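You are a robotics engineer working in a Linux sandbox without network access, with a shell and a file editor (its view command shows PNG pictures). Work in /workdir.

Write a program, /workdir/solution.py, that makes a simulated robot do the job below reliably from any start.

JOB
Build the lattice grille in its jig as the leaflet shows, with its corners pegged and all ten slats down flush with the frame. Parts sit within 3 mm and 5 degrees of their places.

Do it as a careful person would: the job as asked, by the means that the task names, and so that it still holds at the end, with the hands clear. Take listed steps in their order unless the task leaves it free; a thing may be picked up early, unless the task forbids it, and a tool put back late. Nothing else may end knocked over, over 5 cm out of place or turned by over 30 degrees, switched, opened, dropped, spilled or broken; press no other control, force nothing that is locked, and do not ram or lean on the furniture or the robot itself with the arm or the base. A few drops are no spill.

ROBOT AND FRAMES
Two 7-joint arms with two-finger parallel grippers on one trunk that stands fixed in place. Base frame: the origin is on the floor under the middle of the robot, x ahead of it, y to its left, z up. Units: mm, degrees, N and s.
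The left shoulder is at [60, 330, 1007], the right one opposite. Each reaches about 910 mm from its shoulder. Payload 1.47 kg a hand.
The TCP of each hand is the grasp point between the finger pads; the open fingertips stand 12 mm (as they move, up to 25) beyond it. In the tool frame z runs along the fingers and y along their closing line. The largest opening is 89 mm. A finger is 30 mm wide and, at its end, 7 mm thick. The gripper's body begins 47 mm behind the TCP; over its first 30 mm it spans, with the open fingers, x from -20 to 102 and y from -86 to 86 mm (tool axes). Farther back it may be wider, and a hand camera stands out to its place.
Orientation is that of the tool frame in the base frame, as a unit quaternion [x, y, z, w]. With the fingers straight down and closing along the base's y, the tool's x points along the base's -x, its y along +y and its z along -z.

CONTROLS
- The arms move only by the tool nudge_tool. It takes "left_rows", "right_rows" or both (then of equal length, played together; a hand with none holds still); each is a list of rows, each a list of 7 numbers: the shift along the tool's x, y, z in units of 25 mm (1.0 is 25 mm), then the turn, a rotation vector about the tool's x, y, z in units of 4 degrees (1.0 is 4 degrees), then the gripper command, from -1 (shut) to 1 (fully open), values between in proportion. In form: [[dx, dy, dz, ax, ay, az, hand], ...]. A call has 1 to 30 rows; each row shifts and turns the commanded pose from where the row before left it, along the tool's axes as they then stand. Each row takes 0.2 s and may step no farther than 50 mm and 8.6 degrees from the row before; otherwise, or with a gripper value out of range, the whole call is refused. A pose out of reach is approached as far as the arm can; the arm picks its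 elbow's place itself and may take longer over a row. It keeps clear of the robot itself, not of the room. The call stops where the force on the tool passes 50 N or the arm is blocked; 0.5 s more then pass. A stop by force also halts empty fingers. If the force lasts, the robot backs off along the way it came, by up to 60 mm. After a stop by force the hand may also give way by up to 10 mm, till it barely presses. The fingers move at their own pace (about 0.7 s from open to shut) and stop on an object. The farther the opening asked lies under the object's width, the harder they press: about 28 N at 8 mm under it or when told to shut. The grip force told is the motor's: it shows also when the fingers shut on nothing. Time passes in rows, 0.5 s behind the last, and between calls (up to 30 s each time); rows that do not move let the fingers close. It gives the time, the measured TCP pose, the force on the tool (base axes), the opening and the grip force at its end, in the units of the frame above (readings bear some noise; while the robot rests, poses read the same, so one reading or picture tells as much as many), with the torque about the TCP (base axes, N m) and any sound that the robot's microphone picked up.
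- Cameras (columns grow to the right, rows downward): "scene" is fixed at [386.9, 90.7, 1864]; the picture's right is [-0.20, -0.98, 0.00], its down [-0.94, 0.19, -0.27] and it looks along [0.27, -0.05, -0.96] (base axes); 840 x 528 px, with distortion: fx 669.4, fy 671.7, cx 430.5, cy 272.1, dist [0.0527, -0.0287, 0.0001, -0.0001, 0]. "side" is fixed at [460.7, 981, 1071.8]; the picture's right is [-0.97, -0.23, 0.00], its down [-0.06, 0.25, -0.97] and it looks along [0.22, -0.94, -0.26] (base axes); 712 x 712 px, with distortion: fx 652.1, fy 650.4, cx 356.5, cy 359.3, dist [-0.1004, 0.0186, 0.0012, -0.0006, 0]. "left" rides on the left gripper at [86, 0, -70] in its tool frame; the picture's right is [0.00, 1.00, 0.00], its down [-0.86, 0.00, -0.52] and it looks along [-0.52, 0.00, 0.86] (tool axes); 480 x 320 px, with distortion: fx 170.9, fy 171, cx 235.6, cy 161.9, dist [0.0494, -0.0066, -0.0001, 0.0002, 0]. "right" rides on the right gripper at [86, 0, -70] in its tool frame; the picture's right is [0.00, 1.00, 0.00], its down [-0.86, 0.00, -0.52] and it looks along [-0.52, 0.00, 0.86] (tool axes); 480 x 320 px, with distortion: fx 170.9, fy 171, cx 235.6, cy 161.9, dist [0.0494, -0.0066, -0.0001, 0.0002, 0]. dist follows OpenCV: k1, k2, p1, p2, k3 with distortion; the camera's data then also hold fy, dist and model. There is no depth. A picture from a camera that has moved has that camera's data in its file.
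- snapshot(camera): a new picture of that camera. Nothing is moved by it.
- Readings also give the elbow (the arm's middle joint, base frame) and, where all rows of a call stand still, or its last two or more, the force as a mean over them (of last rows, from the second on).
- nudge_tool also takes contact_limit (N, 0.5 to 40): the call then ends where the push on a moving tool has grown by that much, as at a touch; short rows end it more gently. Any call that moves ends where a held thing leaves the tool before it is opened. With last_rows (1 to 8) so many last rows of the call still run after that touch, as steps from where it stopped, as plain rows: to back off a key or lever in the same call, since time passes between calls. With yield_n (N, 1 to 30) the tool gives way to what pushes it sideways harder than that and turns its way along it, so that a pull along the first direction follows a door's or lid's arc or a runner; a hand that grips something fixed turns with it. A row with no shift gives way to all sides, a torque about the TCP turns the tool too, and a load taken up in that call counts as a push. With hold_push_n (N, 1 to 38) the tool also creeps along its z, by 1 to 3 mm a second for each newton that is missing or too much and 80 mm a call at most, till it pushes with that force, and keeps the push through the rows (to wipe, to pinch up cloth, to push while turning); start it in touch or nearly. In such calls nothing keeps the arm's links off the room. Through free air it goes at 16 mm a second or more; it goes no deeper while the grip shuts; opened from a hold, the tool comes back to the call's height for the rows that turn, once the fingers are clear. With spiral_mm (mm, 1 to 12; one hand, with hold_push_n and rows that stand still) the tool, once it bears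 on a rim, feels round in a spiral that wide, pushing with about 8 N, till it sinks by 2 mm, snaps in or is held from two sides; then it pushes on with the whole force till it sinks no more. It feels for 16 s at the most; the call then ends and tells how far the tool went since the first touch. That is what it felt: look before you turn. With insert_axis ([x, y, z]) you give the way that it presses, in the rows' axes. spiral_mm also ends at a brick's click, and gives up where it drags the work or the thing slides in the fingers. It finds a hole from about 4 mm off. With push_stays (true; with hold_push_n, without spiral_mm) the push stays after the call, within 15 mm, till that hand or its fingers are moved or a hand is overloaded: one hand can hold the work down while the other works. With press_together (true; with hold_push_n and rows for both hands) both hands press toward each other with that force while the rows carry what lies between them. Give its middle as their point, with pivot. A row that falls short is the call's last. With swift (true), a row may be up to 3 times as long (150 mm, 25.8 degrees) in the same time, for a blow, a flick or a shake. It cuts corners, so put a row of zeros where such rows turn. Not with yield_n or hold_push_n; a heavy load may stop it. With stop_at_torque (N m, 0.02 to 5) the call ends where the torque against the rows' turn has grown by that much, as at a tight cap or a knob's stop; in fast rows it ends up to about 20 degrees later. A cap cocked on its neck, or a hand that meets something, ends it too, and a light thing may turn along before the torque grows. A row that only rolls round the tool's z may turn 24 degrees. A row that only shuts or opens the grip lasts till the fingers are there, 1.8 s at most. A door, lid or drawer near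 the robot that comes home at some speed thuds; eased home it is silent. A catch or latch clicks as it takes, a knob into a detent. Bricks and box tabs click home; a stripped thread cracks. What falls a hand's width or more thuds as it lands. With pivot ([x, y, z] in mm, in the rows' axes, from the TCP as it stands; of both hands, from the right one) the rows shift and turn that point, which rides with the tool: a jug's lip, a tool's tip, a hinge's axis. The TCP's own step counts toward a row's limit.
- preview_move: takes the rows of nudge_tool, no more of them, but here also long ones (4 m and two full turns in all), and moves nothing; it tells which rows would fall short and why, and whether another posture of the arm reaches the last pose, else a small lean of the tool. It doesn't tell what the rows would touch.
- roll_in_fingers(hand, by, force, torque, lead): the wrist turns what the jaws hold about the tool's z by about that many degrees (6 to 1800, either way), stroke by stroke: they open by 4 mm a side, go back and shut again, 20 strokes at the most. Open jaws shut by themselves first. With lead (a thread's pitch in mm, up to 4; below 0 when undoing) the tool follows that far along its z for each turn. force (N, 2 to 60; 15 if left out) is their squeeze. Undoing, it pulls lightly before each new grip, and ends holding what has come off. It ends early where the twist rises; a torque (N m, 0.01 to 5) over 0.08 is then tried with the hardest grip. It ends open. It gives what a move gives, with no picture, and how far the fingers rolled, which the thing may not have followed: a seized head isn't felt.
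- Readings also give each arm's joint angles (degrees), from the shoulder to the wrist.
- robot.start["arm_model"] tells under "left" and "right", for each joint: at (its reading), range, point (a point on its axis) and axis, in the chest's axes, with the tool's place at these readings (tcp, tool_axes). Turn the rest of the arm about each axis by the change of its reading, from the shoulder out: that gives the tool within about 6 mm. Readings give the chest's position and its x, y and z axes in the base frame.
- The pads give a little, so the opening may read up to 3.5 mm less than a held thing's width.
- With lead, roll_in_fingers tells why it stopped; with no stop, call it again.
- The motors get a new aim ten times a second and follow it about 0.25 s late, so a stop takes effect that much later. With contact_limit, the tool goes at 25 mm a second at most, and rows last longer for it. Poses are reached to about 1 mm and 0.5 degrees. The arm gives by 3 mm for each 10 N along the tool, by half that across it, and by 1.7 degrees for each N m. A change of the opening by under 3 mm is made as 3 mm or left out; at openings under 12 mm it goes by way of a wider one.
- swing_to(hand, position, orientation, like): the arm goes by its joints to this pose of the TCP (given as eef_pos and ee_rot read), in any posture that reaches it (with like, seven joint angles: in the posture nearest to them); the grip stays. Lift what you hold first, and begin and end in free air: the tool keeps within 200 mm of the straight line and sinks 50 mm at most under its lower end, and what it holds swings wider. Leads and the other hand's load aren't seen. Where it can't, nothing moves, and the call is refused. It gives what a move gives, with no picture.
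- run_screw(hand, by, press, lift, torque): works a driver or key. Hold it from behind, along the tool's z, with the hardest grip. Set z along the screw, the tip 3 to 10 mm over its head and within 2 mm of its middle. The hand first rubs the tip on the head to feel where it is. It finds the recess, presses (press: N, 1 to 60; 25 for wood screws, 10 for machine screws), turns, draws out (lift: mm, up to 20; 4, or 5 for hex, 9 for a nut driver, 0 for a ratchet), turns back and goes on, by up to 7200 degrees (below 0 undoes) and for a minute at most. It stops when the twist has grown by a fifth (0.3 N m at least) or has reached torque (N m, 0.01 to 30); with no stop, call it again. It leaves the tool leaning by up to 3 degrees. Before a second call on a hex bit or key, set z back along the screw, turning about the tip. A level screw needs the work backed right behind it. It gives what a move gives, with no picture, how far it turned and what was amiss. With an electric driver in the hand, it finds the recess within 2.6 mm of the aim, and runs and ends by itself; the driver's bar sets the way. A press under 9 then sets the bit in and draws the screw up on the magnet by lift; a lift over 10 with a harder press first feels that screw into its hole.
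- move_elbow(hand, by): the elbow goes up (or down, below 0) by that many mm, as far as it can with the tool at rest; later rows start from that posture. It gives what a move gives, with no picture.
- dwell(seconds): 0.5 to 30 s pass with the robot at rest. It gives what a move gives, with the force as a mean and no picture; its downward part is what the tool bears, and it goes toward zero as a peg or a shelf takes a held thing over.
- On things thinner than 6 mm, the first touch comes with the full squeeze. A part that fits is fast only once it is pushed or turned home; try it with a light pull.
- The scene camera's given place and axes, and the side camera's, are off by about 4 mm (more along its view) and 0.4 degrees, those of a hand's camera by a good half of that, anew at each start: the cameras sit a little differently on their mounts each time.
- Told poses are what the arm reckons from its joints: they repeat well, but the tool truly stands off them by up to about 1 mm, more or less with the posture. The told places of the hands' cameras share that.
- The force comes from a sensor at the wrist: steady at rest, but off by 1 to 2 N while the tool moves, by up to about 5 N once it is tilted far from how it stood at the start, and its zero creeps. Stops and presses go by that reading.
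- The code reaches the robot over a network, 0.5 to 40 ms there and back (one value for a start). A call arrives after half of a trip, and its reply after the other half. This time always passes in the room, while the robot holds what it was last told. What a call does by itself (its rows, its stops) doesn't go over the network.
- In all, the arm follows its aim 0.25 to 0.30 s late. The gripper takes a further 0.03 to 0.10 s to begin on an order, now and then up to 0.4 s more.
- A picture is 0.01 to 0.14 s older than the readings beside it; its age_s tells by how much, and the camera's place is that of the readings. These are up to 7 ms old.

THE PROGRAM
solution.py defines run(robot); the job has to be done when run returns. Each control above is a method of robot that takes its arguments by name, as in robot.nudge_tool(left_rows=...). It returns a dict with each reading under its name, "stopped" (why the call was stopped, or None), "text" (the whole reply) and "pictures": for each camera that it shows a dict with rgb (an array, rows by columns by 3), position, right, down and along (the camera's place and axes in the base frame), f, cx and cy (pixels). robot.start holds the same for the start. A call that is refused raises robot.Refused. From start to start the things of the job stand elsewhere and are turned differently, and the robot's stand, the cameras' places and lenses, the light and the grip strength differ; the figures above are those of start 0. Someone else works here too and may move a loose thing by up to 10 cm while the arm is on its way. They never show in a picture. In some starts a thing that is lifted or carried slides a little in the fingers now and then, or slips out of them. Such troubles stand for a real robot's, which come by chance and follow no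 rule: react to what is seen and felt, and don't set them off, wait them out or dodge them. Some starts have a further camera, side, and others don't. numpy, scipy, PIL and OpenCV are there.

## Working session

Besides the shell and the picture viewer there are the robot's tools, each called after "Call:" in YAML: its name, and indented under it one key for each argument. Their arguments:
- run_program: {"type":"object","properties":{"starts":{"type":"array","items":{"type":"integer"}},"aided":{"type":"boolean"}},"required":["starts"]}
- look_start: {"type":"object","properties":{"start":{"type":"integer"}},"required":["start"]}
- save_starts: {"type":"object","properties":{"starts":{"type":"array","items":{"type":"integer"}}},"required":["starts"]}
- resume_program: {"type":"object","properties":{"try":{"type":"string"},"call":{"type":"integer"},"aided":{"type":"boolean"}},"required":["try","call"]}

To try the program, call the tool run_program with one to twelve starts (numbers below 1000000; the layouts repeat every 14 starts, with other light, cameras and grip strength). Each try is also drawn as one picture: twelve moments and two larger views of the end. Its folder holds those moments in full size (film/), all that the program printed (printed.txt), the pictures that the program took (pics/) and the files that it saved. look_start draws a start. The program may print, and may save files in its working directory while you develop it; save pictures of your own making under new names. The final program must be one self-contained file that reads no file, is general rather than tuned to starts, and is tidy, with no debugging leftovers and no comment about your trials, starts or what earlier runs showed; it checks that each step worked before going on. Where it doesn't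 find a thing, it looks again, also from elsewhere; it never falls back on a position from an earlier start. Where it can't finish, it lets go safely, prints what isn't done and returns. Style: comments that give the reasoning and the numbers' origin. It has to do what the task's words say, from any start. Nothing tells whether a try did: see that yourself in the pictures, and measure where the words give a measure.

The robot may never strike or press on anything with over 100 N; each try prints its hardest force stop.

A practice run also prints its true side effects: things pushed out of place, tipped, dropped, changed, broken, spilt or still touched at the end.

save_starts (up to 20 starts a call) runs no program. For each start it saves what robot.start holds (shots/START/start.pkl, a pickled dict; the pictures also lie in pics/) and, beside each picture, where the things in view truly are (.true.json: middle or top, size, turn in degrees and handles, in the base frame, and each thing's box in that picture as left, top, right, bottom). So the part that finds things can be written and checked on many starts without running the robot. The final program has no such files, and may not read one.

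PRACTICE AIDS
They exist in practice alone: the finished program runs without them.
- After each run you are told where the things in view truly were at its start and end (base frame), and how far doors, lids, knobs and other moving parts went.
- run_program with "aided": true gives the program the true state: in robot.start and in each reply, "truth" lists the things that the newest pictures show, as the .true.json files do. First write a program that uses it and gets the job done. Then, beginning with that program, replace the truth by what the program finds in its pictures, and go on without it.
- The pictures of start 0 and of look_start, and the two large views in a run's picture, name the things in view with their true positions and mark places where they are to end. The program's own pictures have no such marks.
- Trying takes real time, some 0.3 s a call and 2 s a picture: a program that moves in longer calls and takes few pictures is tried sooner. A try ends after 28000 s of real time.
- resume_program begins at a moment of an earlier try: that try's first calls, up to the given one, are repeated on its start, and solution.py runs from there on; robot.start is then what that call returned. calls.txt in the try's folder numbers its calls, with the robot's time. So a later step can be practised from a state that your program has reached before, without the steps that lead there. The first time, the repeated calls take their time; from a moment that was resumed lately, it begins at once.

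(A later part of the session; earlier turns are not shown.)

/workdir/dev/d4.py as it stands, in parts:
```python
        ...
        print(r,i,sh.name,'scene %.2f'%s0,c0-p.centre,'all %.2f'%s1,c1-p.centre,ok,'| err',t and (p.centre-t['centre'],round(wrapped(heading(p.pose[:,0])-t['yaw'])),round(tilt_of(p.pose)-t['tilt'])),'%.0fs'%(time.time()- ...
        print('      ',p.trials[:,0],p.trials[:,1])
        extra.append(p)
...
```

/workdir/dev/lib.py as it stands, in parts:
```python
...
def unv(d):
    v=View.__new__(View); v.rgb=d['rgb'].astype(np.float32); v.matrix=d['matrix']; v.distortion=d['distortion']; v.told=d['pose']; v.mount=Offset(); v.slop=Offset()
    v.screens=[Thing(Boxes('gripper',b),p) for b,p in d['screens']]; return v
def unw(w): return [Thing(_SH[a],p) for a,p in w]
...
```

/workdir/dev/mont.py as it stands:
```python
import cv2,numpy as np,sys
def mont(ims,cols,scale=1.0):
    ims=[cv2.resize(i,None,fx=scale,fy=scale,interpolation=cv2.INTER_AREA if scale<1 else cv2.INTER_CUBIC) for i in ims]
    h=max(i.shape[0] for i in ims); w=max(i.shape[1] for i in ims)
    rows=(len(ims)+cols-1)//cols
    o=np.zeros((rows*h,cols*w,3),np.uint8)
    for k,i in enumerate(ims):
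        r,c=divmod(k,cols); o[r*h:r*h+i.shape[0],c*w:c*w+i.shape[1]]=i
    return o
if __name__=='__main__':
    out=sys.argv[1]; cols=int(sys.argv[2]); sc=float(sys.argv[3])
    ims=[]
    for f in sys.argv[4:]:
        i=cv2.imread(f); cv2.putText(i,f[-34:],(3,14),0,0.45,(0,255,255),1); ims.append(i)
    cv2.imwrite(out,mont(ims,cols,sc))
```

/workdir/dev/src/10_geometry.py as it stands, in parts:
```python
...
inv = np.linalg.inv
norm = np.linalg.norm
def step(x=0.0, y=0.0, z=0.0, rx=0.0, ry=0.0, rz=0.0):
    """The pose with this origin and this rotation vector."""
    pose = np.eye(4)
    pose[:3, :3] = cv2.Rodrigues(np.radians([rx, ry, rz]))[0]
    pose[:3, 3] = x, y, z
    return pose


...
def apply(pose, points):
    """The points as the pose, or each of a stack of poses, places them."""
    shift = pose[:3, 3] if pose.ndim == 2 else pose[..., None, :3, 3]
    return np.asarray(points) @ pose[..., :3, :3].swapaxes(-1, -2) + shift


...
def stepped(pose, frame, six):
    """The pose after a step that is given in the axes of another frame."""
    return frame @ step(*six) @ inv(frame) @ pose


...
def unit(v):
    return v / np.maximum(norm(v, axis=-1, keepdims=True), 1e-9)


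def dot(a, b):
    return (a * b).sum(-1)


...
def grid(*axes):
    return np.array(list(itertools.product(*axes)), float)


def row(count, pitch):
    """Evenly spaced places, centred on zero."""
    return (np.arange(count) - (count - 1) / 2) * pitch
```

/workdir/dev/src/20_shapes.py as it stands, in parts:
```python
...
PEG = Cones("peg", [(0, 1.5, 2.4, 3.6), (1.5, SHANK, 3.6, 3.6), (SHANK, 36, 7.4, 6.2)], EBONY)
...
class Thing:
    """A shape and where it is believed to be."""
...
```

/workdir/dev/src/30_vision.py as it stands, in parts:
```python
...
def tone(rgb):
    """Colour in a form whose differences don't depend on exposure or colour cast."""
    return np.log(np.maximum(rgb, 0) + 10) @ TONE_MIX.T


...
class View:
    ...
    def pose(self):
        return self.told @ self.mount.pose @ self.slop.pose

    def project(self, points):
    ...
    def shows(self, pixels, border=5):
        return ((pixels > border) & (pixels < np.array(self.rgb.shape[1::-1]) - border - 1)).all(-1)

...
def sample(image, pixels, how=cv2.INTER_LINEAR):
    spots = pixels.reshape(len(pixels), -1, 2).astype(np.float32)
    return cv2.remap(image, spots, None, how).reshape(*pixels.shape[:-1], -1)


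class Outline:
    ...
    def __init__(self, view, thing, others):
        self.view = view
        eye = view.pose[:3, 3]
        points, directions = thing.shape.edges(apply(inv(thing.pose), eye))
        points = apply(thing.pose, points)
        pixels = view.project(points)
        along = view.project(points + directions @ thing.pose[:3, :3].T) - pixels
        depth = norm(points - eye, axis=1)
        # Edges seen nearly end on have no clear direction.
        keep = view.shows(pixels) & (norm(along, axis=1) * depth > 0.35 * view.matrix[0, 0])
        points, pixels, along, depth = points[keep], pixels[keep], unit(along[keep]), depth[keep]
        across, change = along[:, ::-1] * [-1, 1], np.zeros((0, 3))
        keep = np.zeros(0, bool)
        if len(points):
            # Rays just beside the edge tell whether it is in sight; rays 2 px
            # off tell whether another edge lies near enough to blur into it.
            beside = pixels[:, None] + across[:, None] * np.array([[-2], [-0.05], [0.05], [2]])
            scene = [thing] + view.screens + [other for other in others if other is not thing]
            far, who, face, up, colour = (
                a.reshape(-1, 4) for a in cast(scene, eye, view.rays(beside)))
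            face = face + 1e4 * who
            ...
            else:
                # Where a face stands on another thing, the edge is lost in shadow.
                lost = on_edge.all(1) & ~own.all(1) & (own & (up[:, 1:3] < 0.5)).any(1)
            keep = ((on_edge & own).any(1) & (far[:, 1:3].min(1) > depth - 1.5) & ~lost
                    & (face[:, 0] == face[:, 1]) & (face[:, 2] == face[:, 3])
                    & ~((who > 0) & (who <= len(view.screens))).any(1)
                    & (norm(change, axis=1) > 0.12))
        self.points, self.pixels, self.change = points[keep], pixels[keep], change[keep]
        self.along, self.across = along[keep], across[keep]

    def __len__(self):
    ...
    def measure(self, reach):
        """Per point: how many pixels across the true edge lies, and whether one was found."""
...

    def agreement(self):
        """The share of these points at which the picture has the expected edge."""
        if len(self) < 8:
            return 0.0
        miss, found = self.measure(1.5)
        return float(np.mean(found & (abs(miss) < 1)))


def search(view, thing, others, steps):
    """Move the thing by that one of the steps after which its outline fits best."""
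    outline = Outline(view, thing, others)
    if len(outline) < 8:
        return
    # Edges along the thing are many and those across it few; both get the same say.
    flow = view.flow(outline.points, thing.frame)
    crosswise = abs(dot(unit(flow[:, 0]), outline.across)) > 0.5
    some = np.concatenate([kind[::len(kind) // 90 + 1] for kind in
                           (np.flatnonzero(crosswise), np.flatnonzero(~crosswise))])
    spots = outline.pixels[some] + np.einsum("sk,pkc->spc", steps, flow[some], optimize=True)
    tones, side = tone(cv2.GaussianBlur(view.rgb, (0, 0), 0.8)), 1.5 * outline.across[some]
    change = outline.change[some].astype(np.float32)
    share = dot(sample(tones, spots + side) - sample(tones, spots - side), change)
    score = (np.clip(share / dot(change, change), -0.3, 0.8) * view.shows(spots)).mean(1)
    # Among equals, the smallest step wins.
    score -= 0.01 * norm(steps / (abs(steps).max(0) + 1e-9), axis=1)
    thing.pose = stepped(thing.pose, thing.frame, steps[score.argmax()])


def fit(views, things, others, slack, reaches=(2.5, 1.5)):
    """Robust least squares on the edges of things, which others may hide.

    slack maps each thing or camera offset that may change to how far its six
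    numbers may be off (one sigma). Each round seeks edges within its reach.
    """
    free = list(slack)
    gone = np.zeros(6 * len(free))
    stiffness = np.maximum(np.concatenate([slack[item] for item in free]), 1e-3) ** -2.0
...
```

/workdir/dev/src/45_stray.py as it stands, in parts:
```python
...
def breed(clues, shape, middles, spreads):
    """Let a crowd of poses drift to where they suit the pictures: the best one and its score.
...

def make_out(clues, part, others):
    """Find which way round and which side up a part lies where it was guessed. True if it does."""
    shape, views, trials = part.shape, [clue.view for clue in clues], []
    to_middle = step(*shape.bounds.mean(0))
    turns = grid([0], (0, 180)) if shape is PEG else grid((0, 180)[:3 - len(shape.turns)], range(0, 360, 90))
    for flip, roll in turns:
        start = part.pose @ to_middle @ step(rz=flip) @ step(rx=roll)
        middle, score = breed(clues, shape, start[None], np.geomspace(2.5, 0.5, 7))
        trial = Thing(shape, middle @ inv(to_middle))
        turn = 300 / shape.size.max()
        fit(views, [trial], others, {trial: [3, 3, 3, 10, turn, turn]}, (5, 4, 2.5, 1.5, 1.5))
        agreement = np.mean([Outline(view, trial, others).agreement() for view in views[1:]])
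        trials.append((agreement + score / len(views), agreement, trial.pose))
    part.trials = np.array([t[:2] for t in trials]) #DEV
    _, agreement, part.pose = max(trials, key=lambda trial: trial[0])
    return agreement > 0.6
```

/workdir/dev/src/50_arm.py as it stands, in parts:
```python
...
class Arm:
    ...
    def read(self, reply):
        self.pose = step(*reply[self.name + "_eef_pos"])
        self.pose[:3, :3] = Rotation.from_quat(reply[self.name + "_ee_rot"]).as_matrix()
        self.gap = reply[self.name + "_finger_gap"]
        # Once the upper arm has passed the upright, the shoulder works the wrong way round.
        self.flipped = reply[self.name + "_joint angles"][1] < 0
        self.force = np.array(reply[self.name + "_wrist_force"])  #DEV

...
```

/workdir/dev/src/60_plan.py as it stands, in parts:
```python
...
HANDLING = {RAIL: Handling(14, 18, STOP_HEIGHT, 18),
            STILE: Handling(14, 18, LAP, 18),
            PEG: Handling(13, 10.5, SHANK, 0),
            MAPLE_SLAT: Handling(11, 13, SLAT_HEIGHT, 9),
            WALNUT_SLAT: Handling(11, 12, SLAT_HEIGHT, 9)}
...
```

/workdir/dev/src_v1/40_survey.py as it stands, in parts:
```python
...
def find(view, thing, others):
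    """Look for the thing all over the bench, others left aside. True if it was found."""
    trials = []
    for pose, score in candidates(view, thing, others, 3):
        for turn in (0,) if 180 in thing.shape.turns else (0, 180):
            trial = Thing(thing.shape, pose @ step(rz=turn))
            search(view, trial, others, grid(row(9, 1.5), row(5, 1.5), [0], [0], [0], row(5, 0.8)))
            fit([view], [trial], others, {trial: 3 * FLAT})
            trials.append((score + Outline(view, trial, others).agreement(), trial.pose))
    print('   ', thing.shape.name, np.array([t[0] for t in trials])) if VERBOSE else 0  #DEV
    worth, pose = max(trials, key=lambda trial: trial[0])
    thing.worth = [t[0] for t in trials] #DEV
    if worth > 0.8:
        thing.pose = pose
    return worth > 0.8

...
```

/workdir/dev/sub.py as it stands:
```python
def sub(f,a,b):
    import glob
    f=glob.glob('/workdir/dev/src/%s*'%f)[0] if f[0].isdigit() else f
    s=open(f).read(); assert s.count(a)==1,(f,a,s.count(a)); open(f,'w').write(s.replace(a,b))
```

View /workdir/dev/out/019_start7.png

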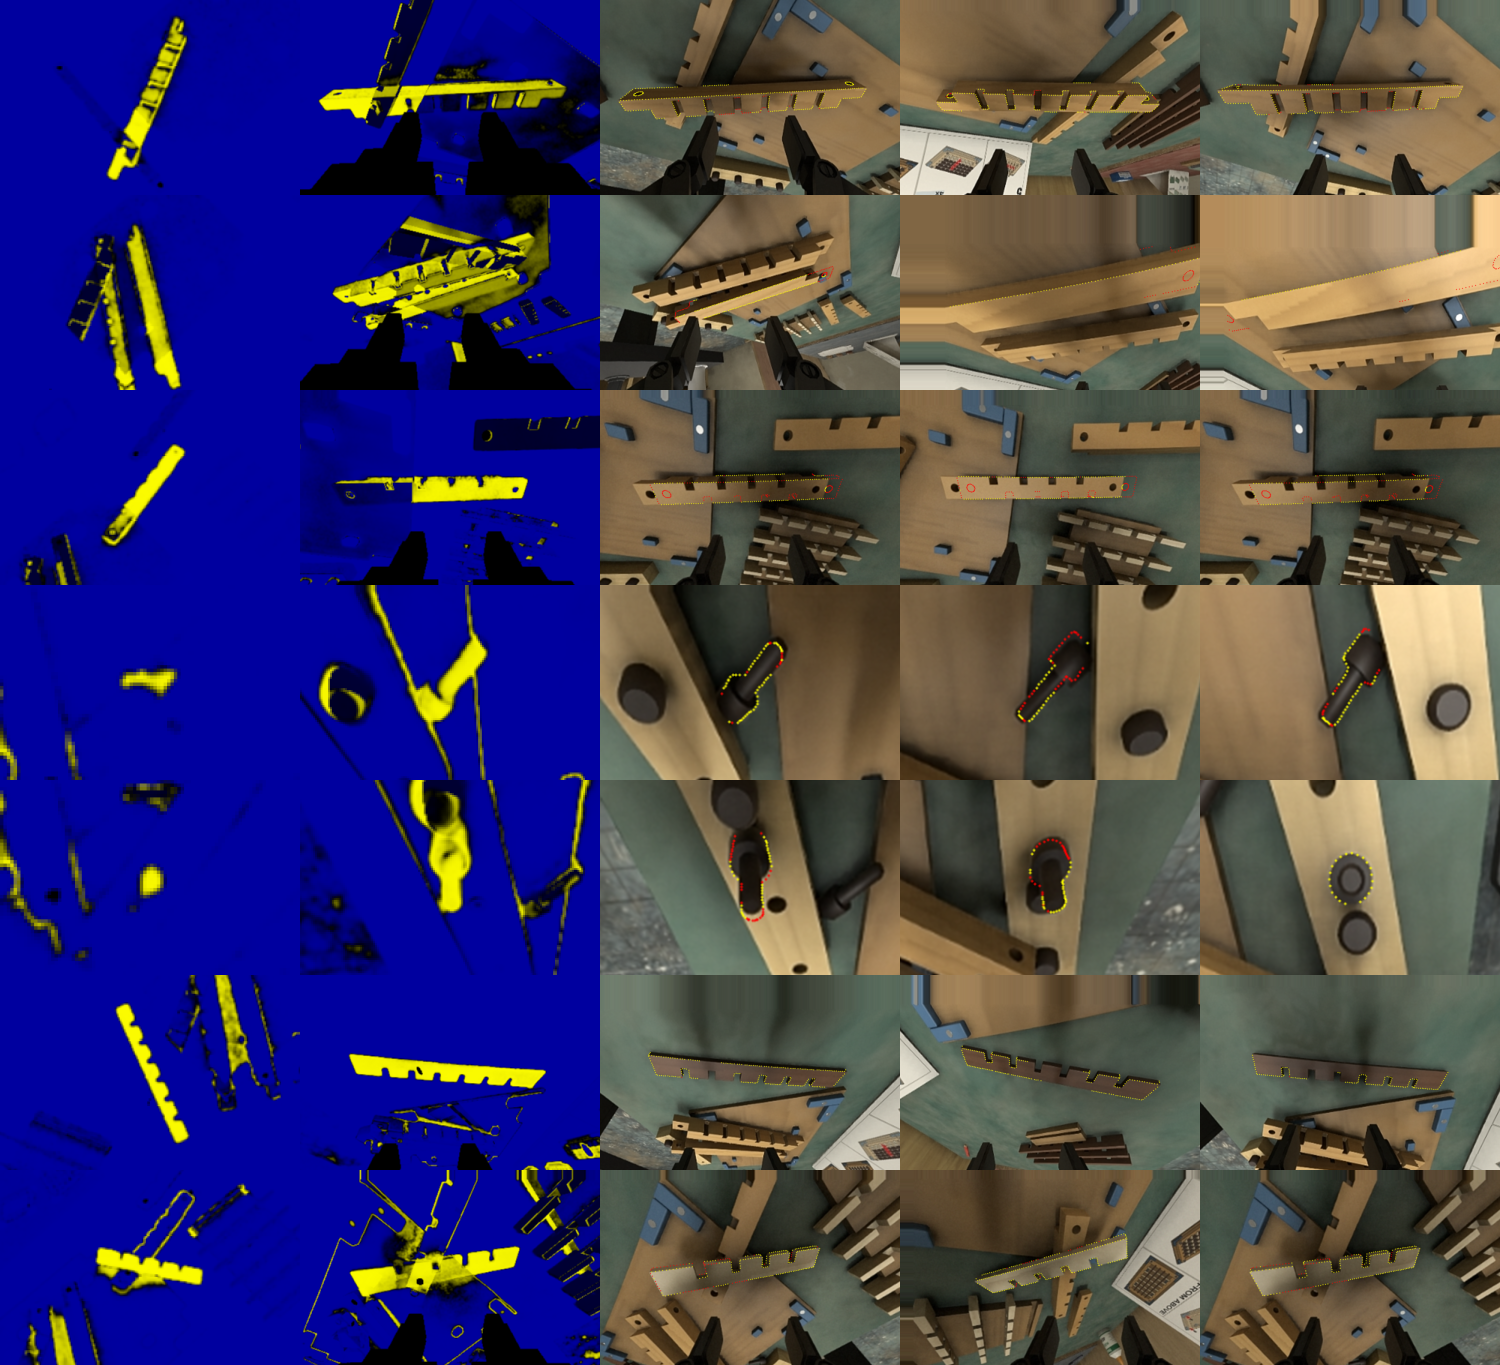

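View /workdir/dev/out/019_start8.png

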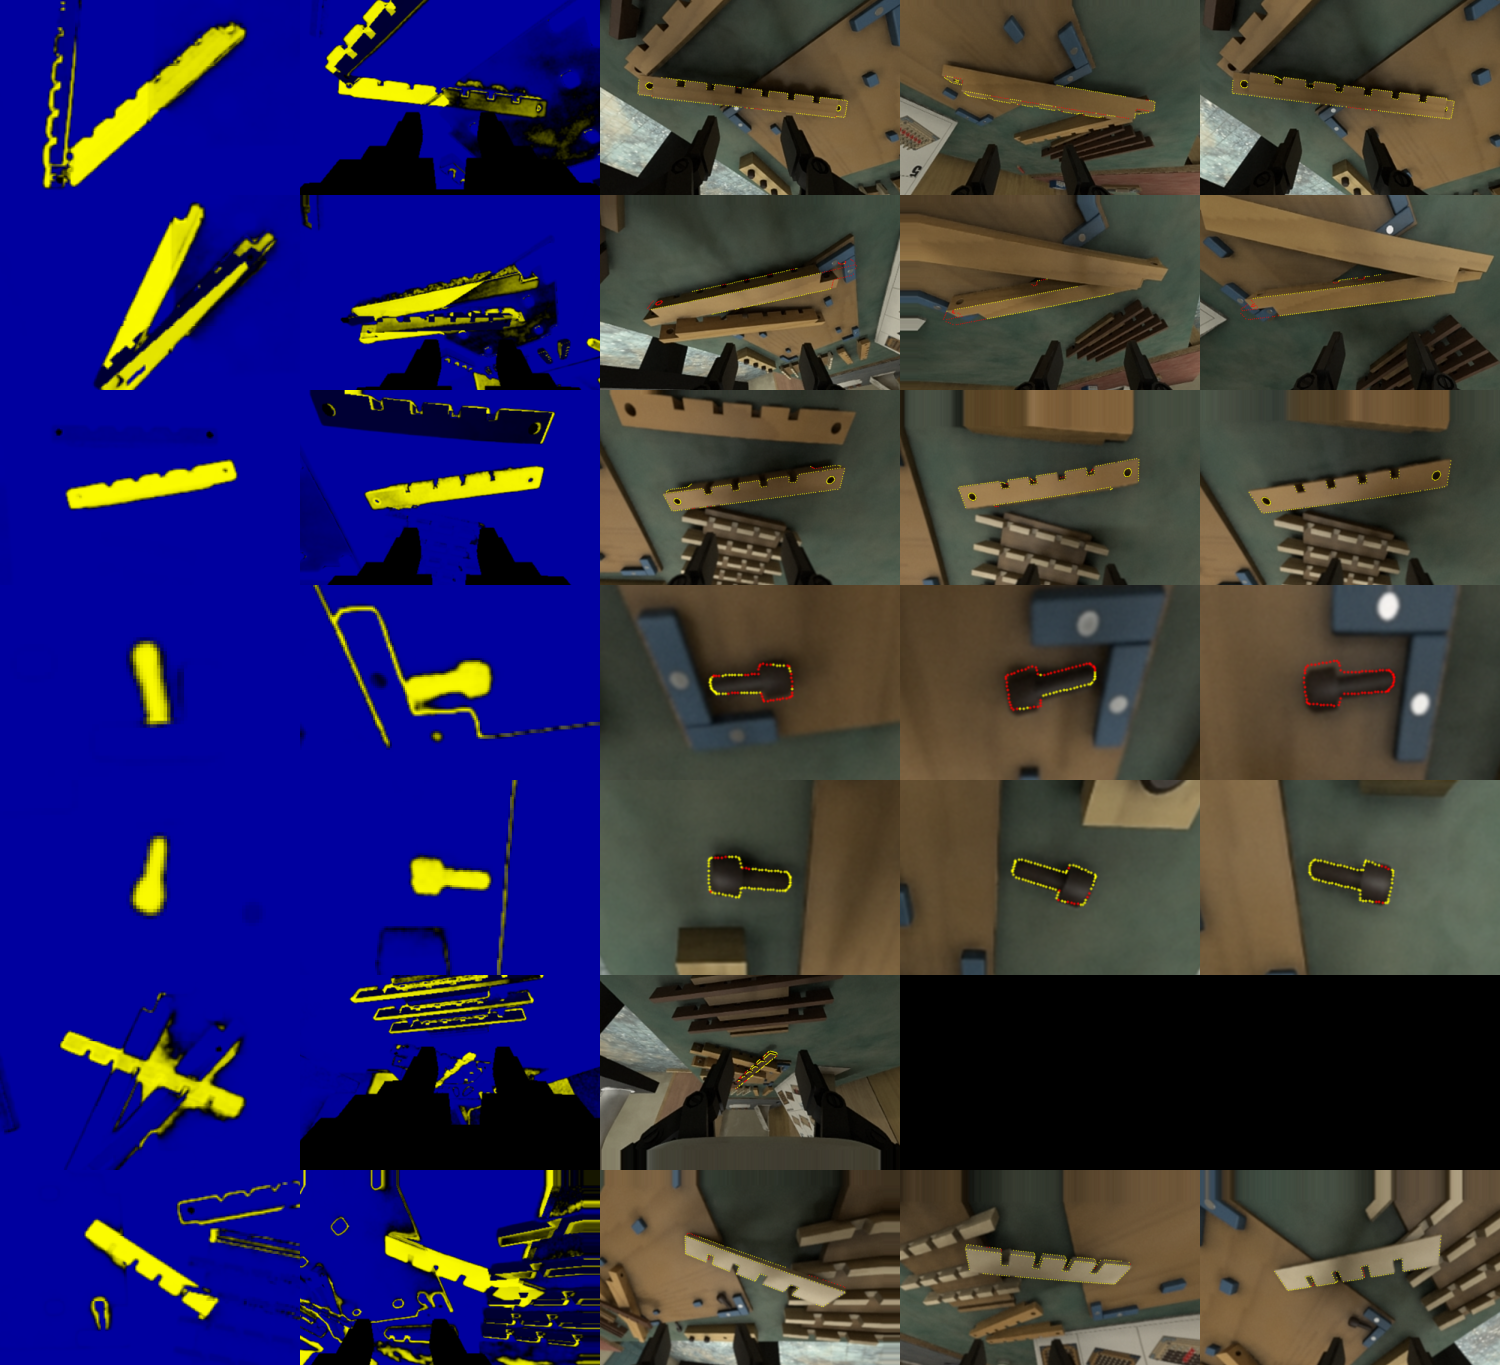

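```bash
cd /workdir/dev; cp -r src src_v2; grep -h "placed" ../runs/016_start[56]/notes.txt | cut -c1-170; python - <<'EOF'
from sub import sub
s=open('src/30_vision.py').read()
a=s.index('def search('); b=s.index('def fit(')
s=s[:a]+'''def search(views, thing, others, steps):
    """Move the thing by that one of the steps after which its outline fits best."""
    # Among equals, the smallest step wins.
    score = -0.01 * norm(steps / (abs(steps).max(0) + 1e-9), axis=1)
    for view in views:
        outline = Outline(view, thing, others)
        if len(outline) < 8:
            continue
        # Edges along the thing are many and those across it few; both get the same say.
        flow = view.flow(outline.points, thing.frame)
        crosswise = abs(dot(unit(flow[:, 0]), outline.across)) > 0.5
        some = np.concatenate([kind[::len(kind) // 90 + 1] for kind in
                               (np.flatnonzero(crosswise), np.flatnonzero(~crosswise))])
        spots = outline.pixels[some] + np.einsum("sk,pkc->spc", steps, flow[some], optimize=True)
        tones, side = tone(cv2.GaussianBlur(view.rgb, (0, 0), 0.8)), 1.5 * outline.across[some]
        change = outline.change[some].astype(np.float32)
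        share = dot(sample(tones, spots + side) - sample(tones, spots - side), change)
        score += (np.clip(share / dot(change, change), -0.3, 0.8) * view.shows(spots)).mean(1)
    thing.pose = stepped(thing.pose, thing.frame, steps[score.argmax()])


'''+s[b:]
open('src/30_vision.py','w').write(s)
sub('40','search(view, trial','search([view], trial')
sub('30','''        points = apply(thing.pose, points)
        pixels = view.project(points)
        along = view.project(points + directions @ thing.pose[:3, :3].T) - pixels
''','''        points, directions = apply(thing.pose, points), directions @ thing.pose[:3, :3].T
        pixels = view.project(points)
        along = view.project(points + directions) - pixels
''')
sub('30','''        across, change = along[:, ::-1] * [-1, 1], np.zeros((0, 3))
''','''        lengthwise = abs(directions[keep] @ thing.axis) > 0.7
        across, change = along[:, ::-1] * [-1, 1], np.zeros((0, 3))
''')
sub('30','''        self.along, self.across = along[keep], across[keep]
''','''        self.along, self.across, self.lengthwise = along[keep], across[keep], lengthwise[keep]
''')
sub('30','''    def agreement(self):
        """The share of these points at which the picture has the expected edge."""
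        if len(self) < 8:
            return 0.0
        miss, found = self.measure(1.5)
        return float(np.mean(found & (abs(miss) < 1)))
''','''
def agreement(views, thing, others):
    """The share of the thing's edges that the pictures bear out: those along it, those across."""
    seen, due = np.zeros(2), np.full(2, 3.0)      # so that a few points prove nothing
    for outline in filter(len, (Outline(view, thing, others) for view in views)):
        miss, found = outline.measure(1.5)
        kinds = np.array([outline.lengthwise, ~outline.lengthwise])
        seen += (kinds & found & (abs(miss) < 1)).sum(1)
        due += kinds.sum(1)
    return seen / due
''')
sub('40','score + Outline(view, trial, others).agreement()','score + agreement([view], trial, others).mean()')
s=open('src/45_stray.py').read()
s=s[:s.index('def make_out')]+'''def make_out(clues, part, others):
    """Find which way round and which side up a part lies where it was guessed. True if it does."""
    shape, views, trials = part.shape, [clue.view for clue in clues[1:]], []
    to_middle = step(*shape.bounds.mean(0))
    turns = grid([0], (0, 180)) if shape is PEG else grid((0, 180)[:3 - len(shape.turns)], range(0, 360, 90))
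    for flip, roll in turns:
        start = part.pose @ to_middle @ step(rz=flip) @ step(rx=roll)
        middle, score = breed(clues, shape, start[None], np.geomspace(2.5, 0.5, 7))
        trial = Thing(shape, middle @ inv(to_middle))
        trial.pivot = to_middle
        if shape is not PEG:
            slack = {trial: [3, 3, 3, 10, 2, 2]}
            fit(views, [trial], others, slack, (5, 3))
            search(views, trial, others, grid(row(51, 1), row(3, 1), row(3, 1), [0], [0], [0]))
            fit(views, [trial], others, slack, (4, 2.5, 1.5))
        trials.append((score / len(clues), *agreement(views, trial, others), trial.pose))
    part.trials = np.array([t[:3] for t in trials]) #DEV
    *worth, part.pose = max(trials, key=lambda trial: sum(trial[:3]))
    return sum(worth) > 1.6
'''
open('src/45_stray.py','w').write(s)
s=open('d4.py').read()
s=s.replace("p.trials[:,0],p.trials[:,1]","*p.trials[p.trials.sum(1).argsort()[::-1]][:5]")
open('d4.py','w').write(s)
EOF
export OMP_NUM_THREADS=1; python d4.py 017_start6 019_start7 > out/1.txt & python d4.py 018_start5 019_start8 > out/2.txt; wait; cat out/1.txt out/2.txt | cut -c1-200 | sed 's/scene.*\] \(True\|False\)/\1/'
```

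```text
[63]   placed [-0.74 -0.39 -0.16 -0.02 -0.07  0.01] #9 206/0.93/0.11 #10 235/0.87/0.14 true[-0.72  0.82  0.25] y90 t0
[94]   placed [ 0.04 -0.01 -0.16  0.02  0.12  0.26] #19 219/1.00/0.16 #20 214/0.78/0.15 true[0.48 0.46 0.25] y-90 t0
[140]   placed [-0.31  0.48 -0.11 -0.02 -0.13 -0.06] #31 208/0.97/0.25 #32 154/0.92/0.12 true[-0.05  0.71  0.19] y-180 t0
[196]   placed [ 0.37  0.02 -0.2  -0.01  0.05 -0.08] #43 173/0.95/0.22 #44 164/0.93/0.08 true[-0.54  1.2   0.28] y0 t0
[227]   placed [ 0.28 -0.1   0.66 -0.05 -0.08  0.  ] #49 24/0.96/0.06 #50 31/1.00/0.16 true[-269.81   89.15  -10.58] y-98 t0
[258]   placed [ 0.47  0.64  0.32 -0.21 -0.32 -0.  ] #55 26/1.00/0.11 #56 35/0.91/0.19 true[-262.48 -116.64  -10.23] y-98 t0
[289]   placed [ 0.33  0.19  0.28 -0.09 -0.13  0.  ] #61 22/0.95/0.15 #62 36/0.97/0.40 true[-0.04  1.17 -0.2 ] y-180 t0
[320]   placed [-0.04  0.43  0.25 -0.02 -0.03  0.  ] #67 22/1.00/0.13 #68 42/1.00/0.28 true[-0.26  0.95 -0.17] y-180 t0
[351]   placed [-0.36 -0.01  0.15 -0.03 -0.01  0.14] #77 143/0.80/0.29 #78 191/0.87/0.23 true[-0.14  0.72 -0.07] y0 t0
[383]   placed [ 0.09  0.49 -0.11 -0.    0.07  0.14] #87 132/0.84/0.16 #88 156/0.83/0.09 true[0.05 0.64 0.19] y-180 t0
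[414]   placed [ 0.28  0.78  0.01 -0.    0.06 -0.09] #97 149/0.82/0.27 #98 154/0.84/0.10 true[-0.2   0.74  0.07] y180 t0
[445]   placed [-0.15 -0.81  0.21  0.01 -0.08 -0.13] #107 145/0.82/0.25 #108 156/0.80/0.09 true[-0.13  1.11 -0.13] y0 t0
[476]   placed [-0.37 -0.77  0.19  0.01 -0.13 -0.03] #117 146/0.81/0.21 #118 121/0.75/0.11 true[-0.42  0.55 -0.11] y0 t0
[507]   placed [ 0.28  0.33  0.02 -0.01  0.09  0.15] #127 141/0.82/0.16 #128 157/0.91/0.10 true[-0.38  1.39  0.07] y-180 t0
[538]   placed [-0.4  -0.15  0.57  0.    0.15  0.06] #137 122/0.66/0.16 #138 43/0.63/0.17 true[ 0.31  0.94 -0.48] y-90 t0
[615]   placed [-0.85  0.22 -0.    0.    0.29  0.04] #167 105/0.66/0.13 #168 87/0.83/0.13 true[0.55 0.47 0.08] y-90 t0
[646]   placed [-0.26 -0.47 -0.31  0.01 -0.07 -0.  ] #177 59/0.76/0.11 #178 87/0.90/0.13 true[-0.16  0.93  0.4 ] y-90 t0
[677]   placed [-0.29 -0.1  -2.57 -0.    1.18  0.19] #187 125/0.70/0.25 #188 5/0.80/0.10 true[0.07 2.1  2.65] y-90 t0
[63]   placed [-0.42 -0.04 -0.09 -0.01 -0.02 -0.29] #9 227/0.96/0.17 #10 235/0.91/0.12 true[-0.67  1.11 -0.22] y90 t0
[94]   placed [-0.05 -0.38 -0.18  0.02  0.03 -0.12] #19 225/0.99/0.18 #20 212/0.72/0.22 true[-0.44  0.58 -0.14] y-90 t0
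[125]   placed [-0.18  0.18 -0.25  0.02  0.12  0.27] #29 158/1.00/0.15 #30 157/0.79/0.11 true[-0.42  0.84 -0.07] y-180 t0
[181]   placed [-0.31 -0.13 -0.2   0.03 -0.01 -0.15] #42 168/0.93/0.24 #43 165/0.84/0.14 true[ 0.13  0.8  -0.12] y0 t0
[213]   placed [-0.69 -0.7  -0.48  0.01  0.8   0.  ] #48 13/0.92/0.34 #49 21/0.95/0.29 true[-266.15  122.4    -9.84] y-91 t0
[244]   placed [ 0.07  0.44  0.36 -0.    0.12 -0.  ] #54 26/0.92/0.22 #55 34/0.94/0.30 true[-265.79  -82.75  -10.68] y-91 t0
[275]   placed [-0.74  0.53  0.29 -0.03 -0.15  0.  ] #60 20/1.00/0.13 #61 38/0.89/0.34 true[-0.    1.09 -0.6 ] y-179 t0
[306]   placed [-0.01  0.66  0.02 -0.01  0.9  -0.  ] #66 24/0.92/0.24 #67 39/0.95/0.30 true[-0.14 -0.04 -0.34] y-180 t0
[337]   placed [-0.12  0.1   0.11 -0.03 -0.04 -0.05] #76 133/0.83/0.26 #77 196/0.84/0.22 true[-0.38  0.27 -0.43] y0 t0
[369]   placed [ 0.09  0.13 -0.21 -0.    0.01 -0.21] #86 133/0.85/0.15 #87 158/0.75/0.11 true[-0.34  0.43 -0.11] y180 t0
[400]   placed [-0.23  0.06 -0.13 -0.    0.04 -0.45] #96 142/0.82/0.16 #97 157/0.75/0.11 true[-0.01 -0.1  -0.18] y180 t0
[431]   placed [-0.42  0.06 -0.14 -0.    0.11 -0.48] #106 150/0.82/0.11 #107 157/0.78/0.17 true[ 0.17  0.3  -0.18] y180 t0
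[462]   placed [ 0.45 -0.01 -0.02  0.01 -0.13 -0.62] #116 150/0.79/0.15 #117 114/0.82/0.11 true[ 0.21  0.75 -0.3 ] y0 t0
[493]   placed [-0.69 -0.41 -0.04 -0.01 -0.   -0.41] #126 150/0.82/0.16 #127 145/0.90/0.14 true[ 0.49  0.57 -0.28] y180 t0
[524]   placed [-0.24 -0.95  0.32  0.    0.02 -0.24] #136 133/0.65/0.21 #137 50/0.52/0.12 true[-0.18  0.4  -0.64] y-90 t0
[583]   placed [-0.35  0.08  0.02  0.    0.22 -0.21] #158 120/0.61/0.17 #159 85/0.80/0.14 true[-0.61 -0.65 -0.34] y-90 t0
[614]   placed [-0.22 -0.09 -0.17  0.01 -0.02 -0.18] #168 104/0.65/0.17 #169 133/0.89/0.11 true[ 0.16 -0.56 -0.14] y-90 t0
[644]   placed [ 0.25 -0.61 -0.14  0.01  0.07 -0.01] #178 159/0.66/0.26 #179 139/0.92/0.14 true[-0.72 -0.05 -0.18] y-90 t1
017_start6 0 maple slat True | err (array([ 0.62, -0.71,  0.05]), 0, -1) 6s
       [1.1  0.97 0.94] [0.96 0.82 0.42] [1.08 0.58 0.25] [1.07 0.52 0.26]
017_start6 1 maple slat True | err (array([ 0.4 , -0.75,  0.28]), 0, 2) 6s
       [0.98 0.92 0.9 ] [1.1  0.76 0.34] [1.1  0.77 0.33] [1.06 0.76 0.33]
017_start6 2 maple slat True | err (array([ 1.16, -0.87, -0.04]), 180, 0) 5s
       [0.53 0.82 0.77] [0.74 0.69 0.36] [0.71 0.7  0.37] [0.75 0.48 0.24]
017_start6 3 maple slat True | err (array([ 0.98, -0.33, -0.08]), 180, 2) 5s
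       [1.18 0.95 0.91] [1.18 0.95 0.91] [1.14 0.95 0.91] [1.   0.58 0.1 ]
017_start6 4 maple slat True | err (array([ 0.43, -0.47, -0.53]), -180, 0) 6s
       [0.68 0.9  0.84] [0.88 0.75 0.26] [0.87 0.75 0.26] [0.87 0.75 0.26]
017_start6 5 maple slat True | err (array([ 1.42, -0.43,  0.66]), -179, 0) 5s
       [0.98 0.96 0.9 ] [0.98 0.96 0.9 ] [0.96 0.96 0.9 ] [0.88 0.65 0.2 ]
019_start7 0 rail True | err (array([ 0.16, -0.49, -0.34]), 0, 0) 8s
       [0.45 0.88 0.94] [0.47 0.83 0.88] [0.49 0.6  0.29] [0.45 0.4  0.39] [0.48 0.49 0.17]
019_start7 1 rail True | err (array([-29.27, -50.72,   0.13]), 3, 90) 8s
       [0.44 0.98 0.76] [0.36 0.86 0.24] [0.42 0.68 0.21] [0.39 0.77 0.13] [0.41 0.56 0.11]
019_start7 2 stile True | err (array([-0.45, -0.79, -0.07]), 0, 0) 8s
       [0.57 0.99 0.97] [0.69 0.85 0.36] [0.62 0.68 0.26] [0.58 0.72 0.24] [0.51 0.32 0.39]
019_start7 3 peg True | err None 5s
       [0.77 0.56 0.36] [0.6  0.28 0.11]
019_start7 4 peg False | err None 5s
       [0.52 0.5  0.31] [0.51 0.24 0.3 ]
019_start7 5 walnut slat True | err (array([ 0.14, -0.84, -0.36]), 0, 0) 6s
       [0.77 0.99 0.97] [0.76 0.99 0.97] [0.76 0.99 0.97] [0.55 0.79 0.36]
019_start7 6 maple slat True | err (array([ 0.16, -0.84, -1.29]), 0, 0) 6s
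       [1.13 0.82 0.8 ] [1.11 0.82 0.8 ] [1.11 0.82 0.8 ] [0.88 0.72 0.36]
018_start5 0 peg True | err None 5s
       [0.6  0.25 0.81] [0.53 0.17 0.08]
018_start5 1 peg True | err None 5s
       [0.82 0.56 0.44] [0.55 0.19 0.24]
018_start5 2 peg True | err (array([ 2.28, -1.7 , -0.35]), 28, 5) 5s
       [0.55 0.56 0.59] [0.5  0.38 0.39]
018_start5 3 peg True | err (array([-0.36,  0.17,  1.66]), 11, 5) 4s
       [0.87 0.51 0.69] [0.71 0.28 0.19]
018_start5 4 walnut slat True | err (array([-0.72, -1.55,  0.64]), 1, 1) 6s
       [0.59 0.71 0.45] [0.59 0.71 0.45] [0.48 0.71 0.45] [0.48 0.62 0.15]
018_start5 5 walnut slat True | err (array([-0.11, -1.08, -0.33]), -180, 1) 6s
       [1.04 0.96 0.7 ] [1.04 0.96 0.69] [1.02 0.96 0.7 ] [0.78 0.8  0.22]
018_start5 6 walnut slat True | err (array([-0.57, -1.37,  0.31]), 0, -2) 6s
       [0.9  0.67 0.46] [0.9  0.67 0.46] [0.86 0.67 0.47] [0.74 0.45 0.22]
018_start5 7 walnut slat True | err (array([ 1.3 , -1.97,  0.15]), -180, 0) 5s
       [0.56 0.96 0.51] [0.54 0.96 0.51] [0.54 0.89 0.22] [0.53 0.89 0.21]
018_start5 8 maple slat True | err (array([ 0.37, -0.27, -0.37]), 180, 1) 6s
       [0.69 0.94 0.67] [0.82 0.79 0.32] [0.8  0.79 0.32] [0.78 0.79 0.32]
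018_start5 9 maple slat True | err (array([0.93, 0.08, 0.33]), 0, -2) 5s
       [1.21 0.92 0.88] [1.23 0.88 0.87] [1.22 0.88 0.87] [1.06 0.76 0.41]
019_start8 0 rail True | err (array([-1.2 , -0.56, -0.17]), 0, 0) 8s
       [0.68 0.85 0.95] [0.55 0.74 0.58] [0.65 0.59 0.19] [0.61 0.61 0.19] [0.62 0.39 0.17]
019_start8 1 rail True | err (array([ 21.93, -10.34,   0.18]), -180, -10) 8s
       [0.62 0.81 0.27] [0.63 0.57 0.11] [0.71 0.37 0.1 ] [0.63 0.4  0.12] [0.57 0.51 0.01]
019_start8 2 stile True | err (array([-0.63, -0.55,  0.06]), 0, 0) 8s
       [0.79 0.97 0.91] [0.82 0.85 0.61] [0.9  0.67 0.2 ] [0.88 0.65 0.19] [0.83 0.27 0.47]
019_start8 3 peg False | err None 5s
       [0.95 0.08 0.07] [0.9  0.16 0.  ]
019_start8 4 peg True | err None 5s
       [0.79 0.77 0.48] [0.57 0.24 0.26]
019_start8 5 walnut slat True | err (array([  33.09, -301.83,   23.96]), -135, 90) 5s
       [0.4  0.83 0.84] [0.4  0.82 0.84] [0.39 0.82 0.83] [0.36 0.73 0.65]
019_start8 6 maple slat True | err (array([-0.58, -0.67, -0.11]), 180, 1) 6s
       [1.12 0.94 0.88] [1.1  0.94 0.88] [1.1  0.94 0.88] [0.91 0.75 0.32]
```

```bash
cd /workdir/dev; cat > d5.py <<'EOF'
from lib import *
for r in ['017_start6','018_start5','019_start7','019_start8']:
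    D=pickle.load(open(f'/workdir/runs/{r}/drops.pkl','rb'))
    for d in D[0],D[-1]:
        w=unw(d['world']); v=unv(d['views'][0])
        print(r,' '.join('%s:%.2f/%.2f'%(t.shape.name[0],*agreement([v],t,w)) for t in w if t.shape in HANDLING))
EOF
python d5.py; cat t5.py | head -30; cat t3.py | head -40; cat t7.py
```

```text
017_start6 m:0.63/0.54 m:0.76/0.77 m:0.79/0.77 m:0.76/0.77 m:0.96/0.77 w:0.98/0.73 w:0.97/0.74 w:0.98/0.78 w:0.97/0.78 r:0.98/0.86 r:0.98/0.86 p:0.00/0.29 p:0.00/0.71 p:0.00/0.88 p:0.00/0.85 s:0.92/0.85 s:0.97/0.86
017_start6 w:0.97/0.73 w:0.98/0.74 w:0.98/0.75 w:0.97/0.78 r:0.98/0.86 r:0.98/0.86 p:0.00/0.10 p:0.25/0.71 p:0.00/0.88 p:0.00/0.85 s:0.79/0.70 s:0.97/0.86
018_start5 m:0.95/0.75 m:0.95/0.70 m:0.95/0.52 m:0.95/0.68 m:0.95/0.57 m:0.96/0.70 w:0.92/0.50 w:0.92/0.50 w:0.98/0.50 w:0.98/0.73 r:0.98/0.85 r:0.97/0.84 p:0.00/0.88 p:0.00/0.88 p:0.00/0.87 s:0.98/0.93 s:0.98/0.93
018_start5 m:0.95/0.74 m:0.95/0.62 m:0.95/0.59 m:0.95/0.57 r:0.98/0.85 r:0.97/0.84 s:0.98/0.93 s:0.88/0.93
019_start7 m:0.87/0.51 m:0.90/0.56 m:0.92/0.68 m:0.83/0.59 m:0.76/0.73 m:0.78/0.65 w:0.92/0.71 w:0.94/0.69 w:0.92/0.77 w:0.94/0.75 r:0.87/0.91 p:0.00/0.89 p:0.00/0.88 p:0.00/0.88 p:0.00/0.89 s:0.95/0.84 s:0.91/0.84
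019_start7 m:0.91/0.64 m:0.90/0.65 m:0.85/0.66 m:0.79/0.76 m:0.77/0.68 w:0.94/0.77 w:0.94/0.77 w:0.94/0.75 p:0.00/0.81 p:0.00/0.67 s:0.96/0.86
019_start8 m:0.90/0.68 m:0.92/0.72 m:0.92/0.69 m:0.93/0.62 m:0.93/0.65 m:0.92/0.60 w:0.96/0.25 w:0.97/0.62 w:0.97/0.62 w:0.97/0.42 r:0.40/0.53 p:0.00/0.88 p:0.00/0.89 p:0.00/0.89 p:0.00/0.85 s:0.98/0.92 s:0.98/0.82
019_start8 m:0.90/0.69 m:0.74/0.62 m:0.93/0.67 m:0.94/0.65 m:0.93/0.60 w:0.96/0.62 w:0.97/0.65 w:0.97/0.50 p:0.00/0.89 p:0.00/0.88 s:0.98/0.92
from lib import *
import time
class R: pass
def describe(c,shape):
    if not c: return 'NONE'
    g=c.grasp; flip=g[0,0]<0; M=(step(rz=180*flip)@g@inv(DOWN))[:3,:3]; roll,mp,_=Rotation.from_matrix(M).as_euler('XYZ',degrees=True)
    t=next(t for t in tilts(shape) if c.arm.can_reach(c.goal@step(rx=t)@g) and c.arm.can_reach(raised(c.goal@step(rx=t)@g,30)))
    if shape is PEG: return '%s p%.0f'%(c.arm.name[0],180-tilt_of(g))
    return '%s s%.0f p%.0f'%(c.arm.name[0],g[0,3]/33.4,-mp)+(' r%.0f'%roll if abs(roll)>1 else '')+(' T%d'%t if t else '')
def worlds():
    if os.path.exists('worlds.pkl'): return pickle.load(open('worlds.pkl','rb'))
    W={}
    for s in range(14):
        st,th=shot(s); v=View(st['pictures']['scene'],Offset()); w=[Thing(BENCH,step(z=740))]; d=[]
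        for shape in JIG,loaded(MAPLE_RACK,MAPLE_SLAT,6),loaded(WALNUT_RACK,WALNUT_SLAT,4),PEG_BLOCK:
            t=Thing(shape,step(z=740)); find(v,t,w); w.append(t)
            if 'rack' in shape.name: d.append(np.mean([q.pose[:2,3] for q in th if q.shape.name[:3]==shape.name[:3]],0)-t.pose[:2,3])
        W[s]=[step(*np.mean(d,0))@t.pose for t in w[1:]]
    pickle.dump(W,open('worlds.pkl','wb')); return W
def layout(s):
    st,th=shot(s); r=R(); r.start=st; arms=[Arm(r,'left'),Arm(r,'right')]
    P=worlds()[s]; jig=Thing(JIG,step(*P[0][:3,3]))
    world=[Thing(BENCH,step(z=740)),jig]+[Thing(a,b) for a,b in zip((MAPLE_RACK,WALNUT_RACK,PEG_BLOCK),P[1:])]
    loose=[t for t in th if t.shape is not PEG]+[Thing(PEG,P[3]@step(x,0,3)) for x in row(4,46)]
    return arms,jig,world+loose,loose
if __name__=='__main__':
  for s in range(14):
    arms,jig,world,loose=layout(s); line='%2d x%d'%(s,jig.pose[0,3]); t0=time.process_time()
    for shape,seat in SEATS:
        goal=jig.pose@seat; line+=' |'
from lib import *
for s in range(0,20,3):
    st,th=shot(s)
    p=st['pictures']['left']; v=View(p,Offset()); T=step(*st['left_eef_pos']); T[:3,:3]=Rotation.from_quat(st['left_ee_rot']).as_matrix()
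    print(s,st['chest position'],st['chest axes'][0],between(T,v.told),list(st['pictures']))
m=st['arm_model']['left']; print(m if len(str(m))<1500 else str(m)[:1500])
from t5 import *
def desc(g):
    M=(inv(g.pivot)@g.pose@inv(DOWN))[:3,:3]; roll,mp,_=Rotation.from_matrix(M).as_euler('XYZ',degrees=True)
    return 'q%d s%.0f t%.0f p%.0f r%.0f d%.0f'%(g.quarters,g.pivot[0,3]/33.4,g.pivot[0,0],-mp,roll,g.depth)
if __name__=='__main__':
  for s in (0,3,7,11):
    st,th=shot(s); r=R(); r.start=st; a=Arm(r,'left'); print(between(CAMERA,inv(a.pose)@View(st['pictures']['left'],Offset()).told), st['pictures']['left']['f'])
  arms,jig,world,loose=layout(0)
  for k in (0,2,4,8,14,17):
    shape,seat=SEATS[k]; t0=time.process_time(); T=grasps(shape); print(shape.name,len(T),'%.1fs'%(time.process_time()-t0))
    places=[(jig.pose@seat@step(rz=t),0) for t in shape.turns]
    if shape is PEG: places+=[(jig.pose@SEATS[7][1]@step(rz=t),50) for t in shape.turns]
    rng=np.random.default_rng(k); S=T[(T.cost<20)&(T.pose==T.hold).all((1,2))]
    for i in rng.choice(len(S),7):
        g=S[i]; giver,taker=arms[::rng.choice([1,-1])]; giver.load,giver.grasp,giver.hold=Thing(shape,np.eye(4)),g,g.hold; t0=time.process_time()
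        m=best_meeting(giver,taker,places,jig.at(-90,0,110))
        if m: tk=m[0]@inv(g.hold)@m[1].pose
        print('  ',giver.name[0],desc(g),'->',m and (desc(m[1]),m[0][:3,3].round(),int(180-tilt_of(m[0])),int(180-tilt_of(tk)),int(giver.reserve(m[0])),int(taker.reserve(tk)),prospects(taker,shape,m[1].hold[None],m[1].quarters,places)[0]),'%.1fs'%(time.process_time()-t0))
```

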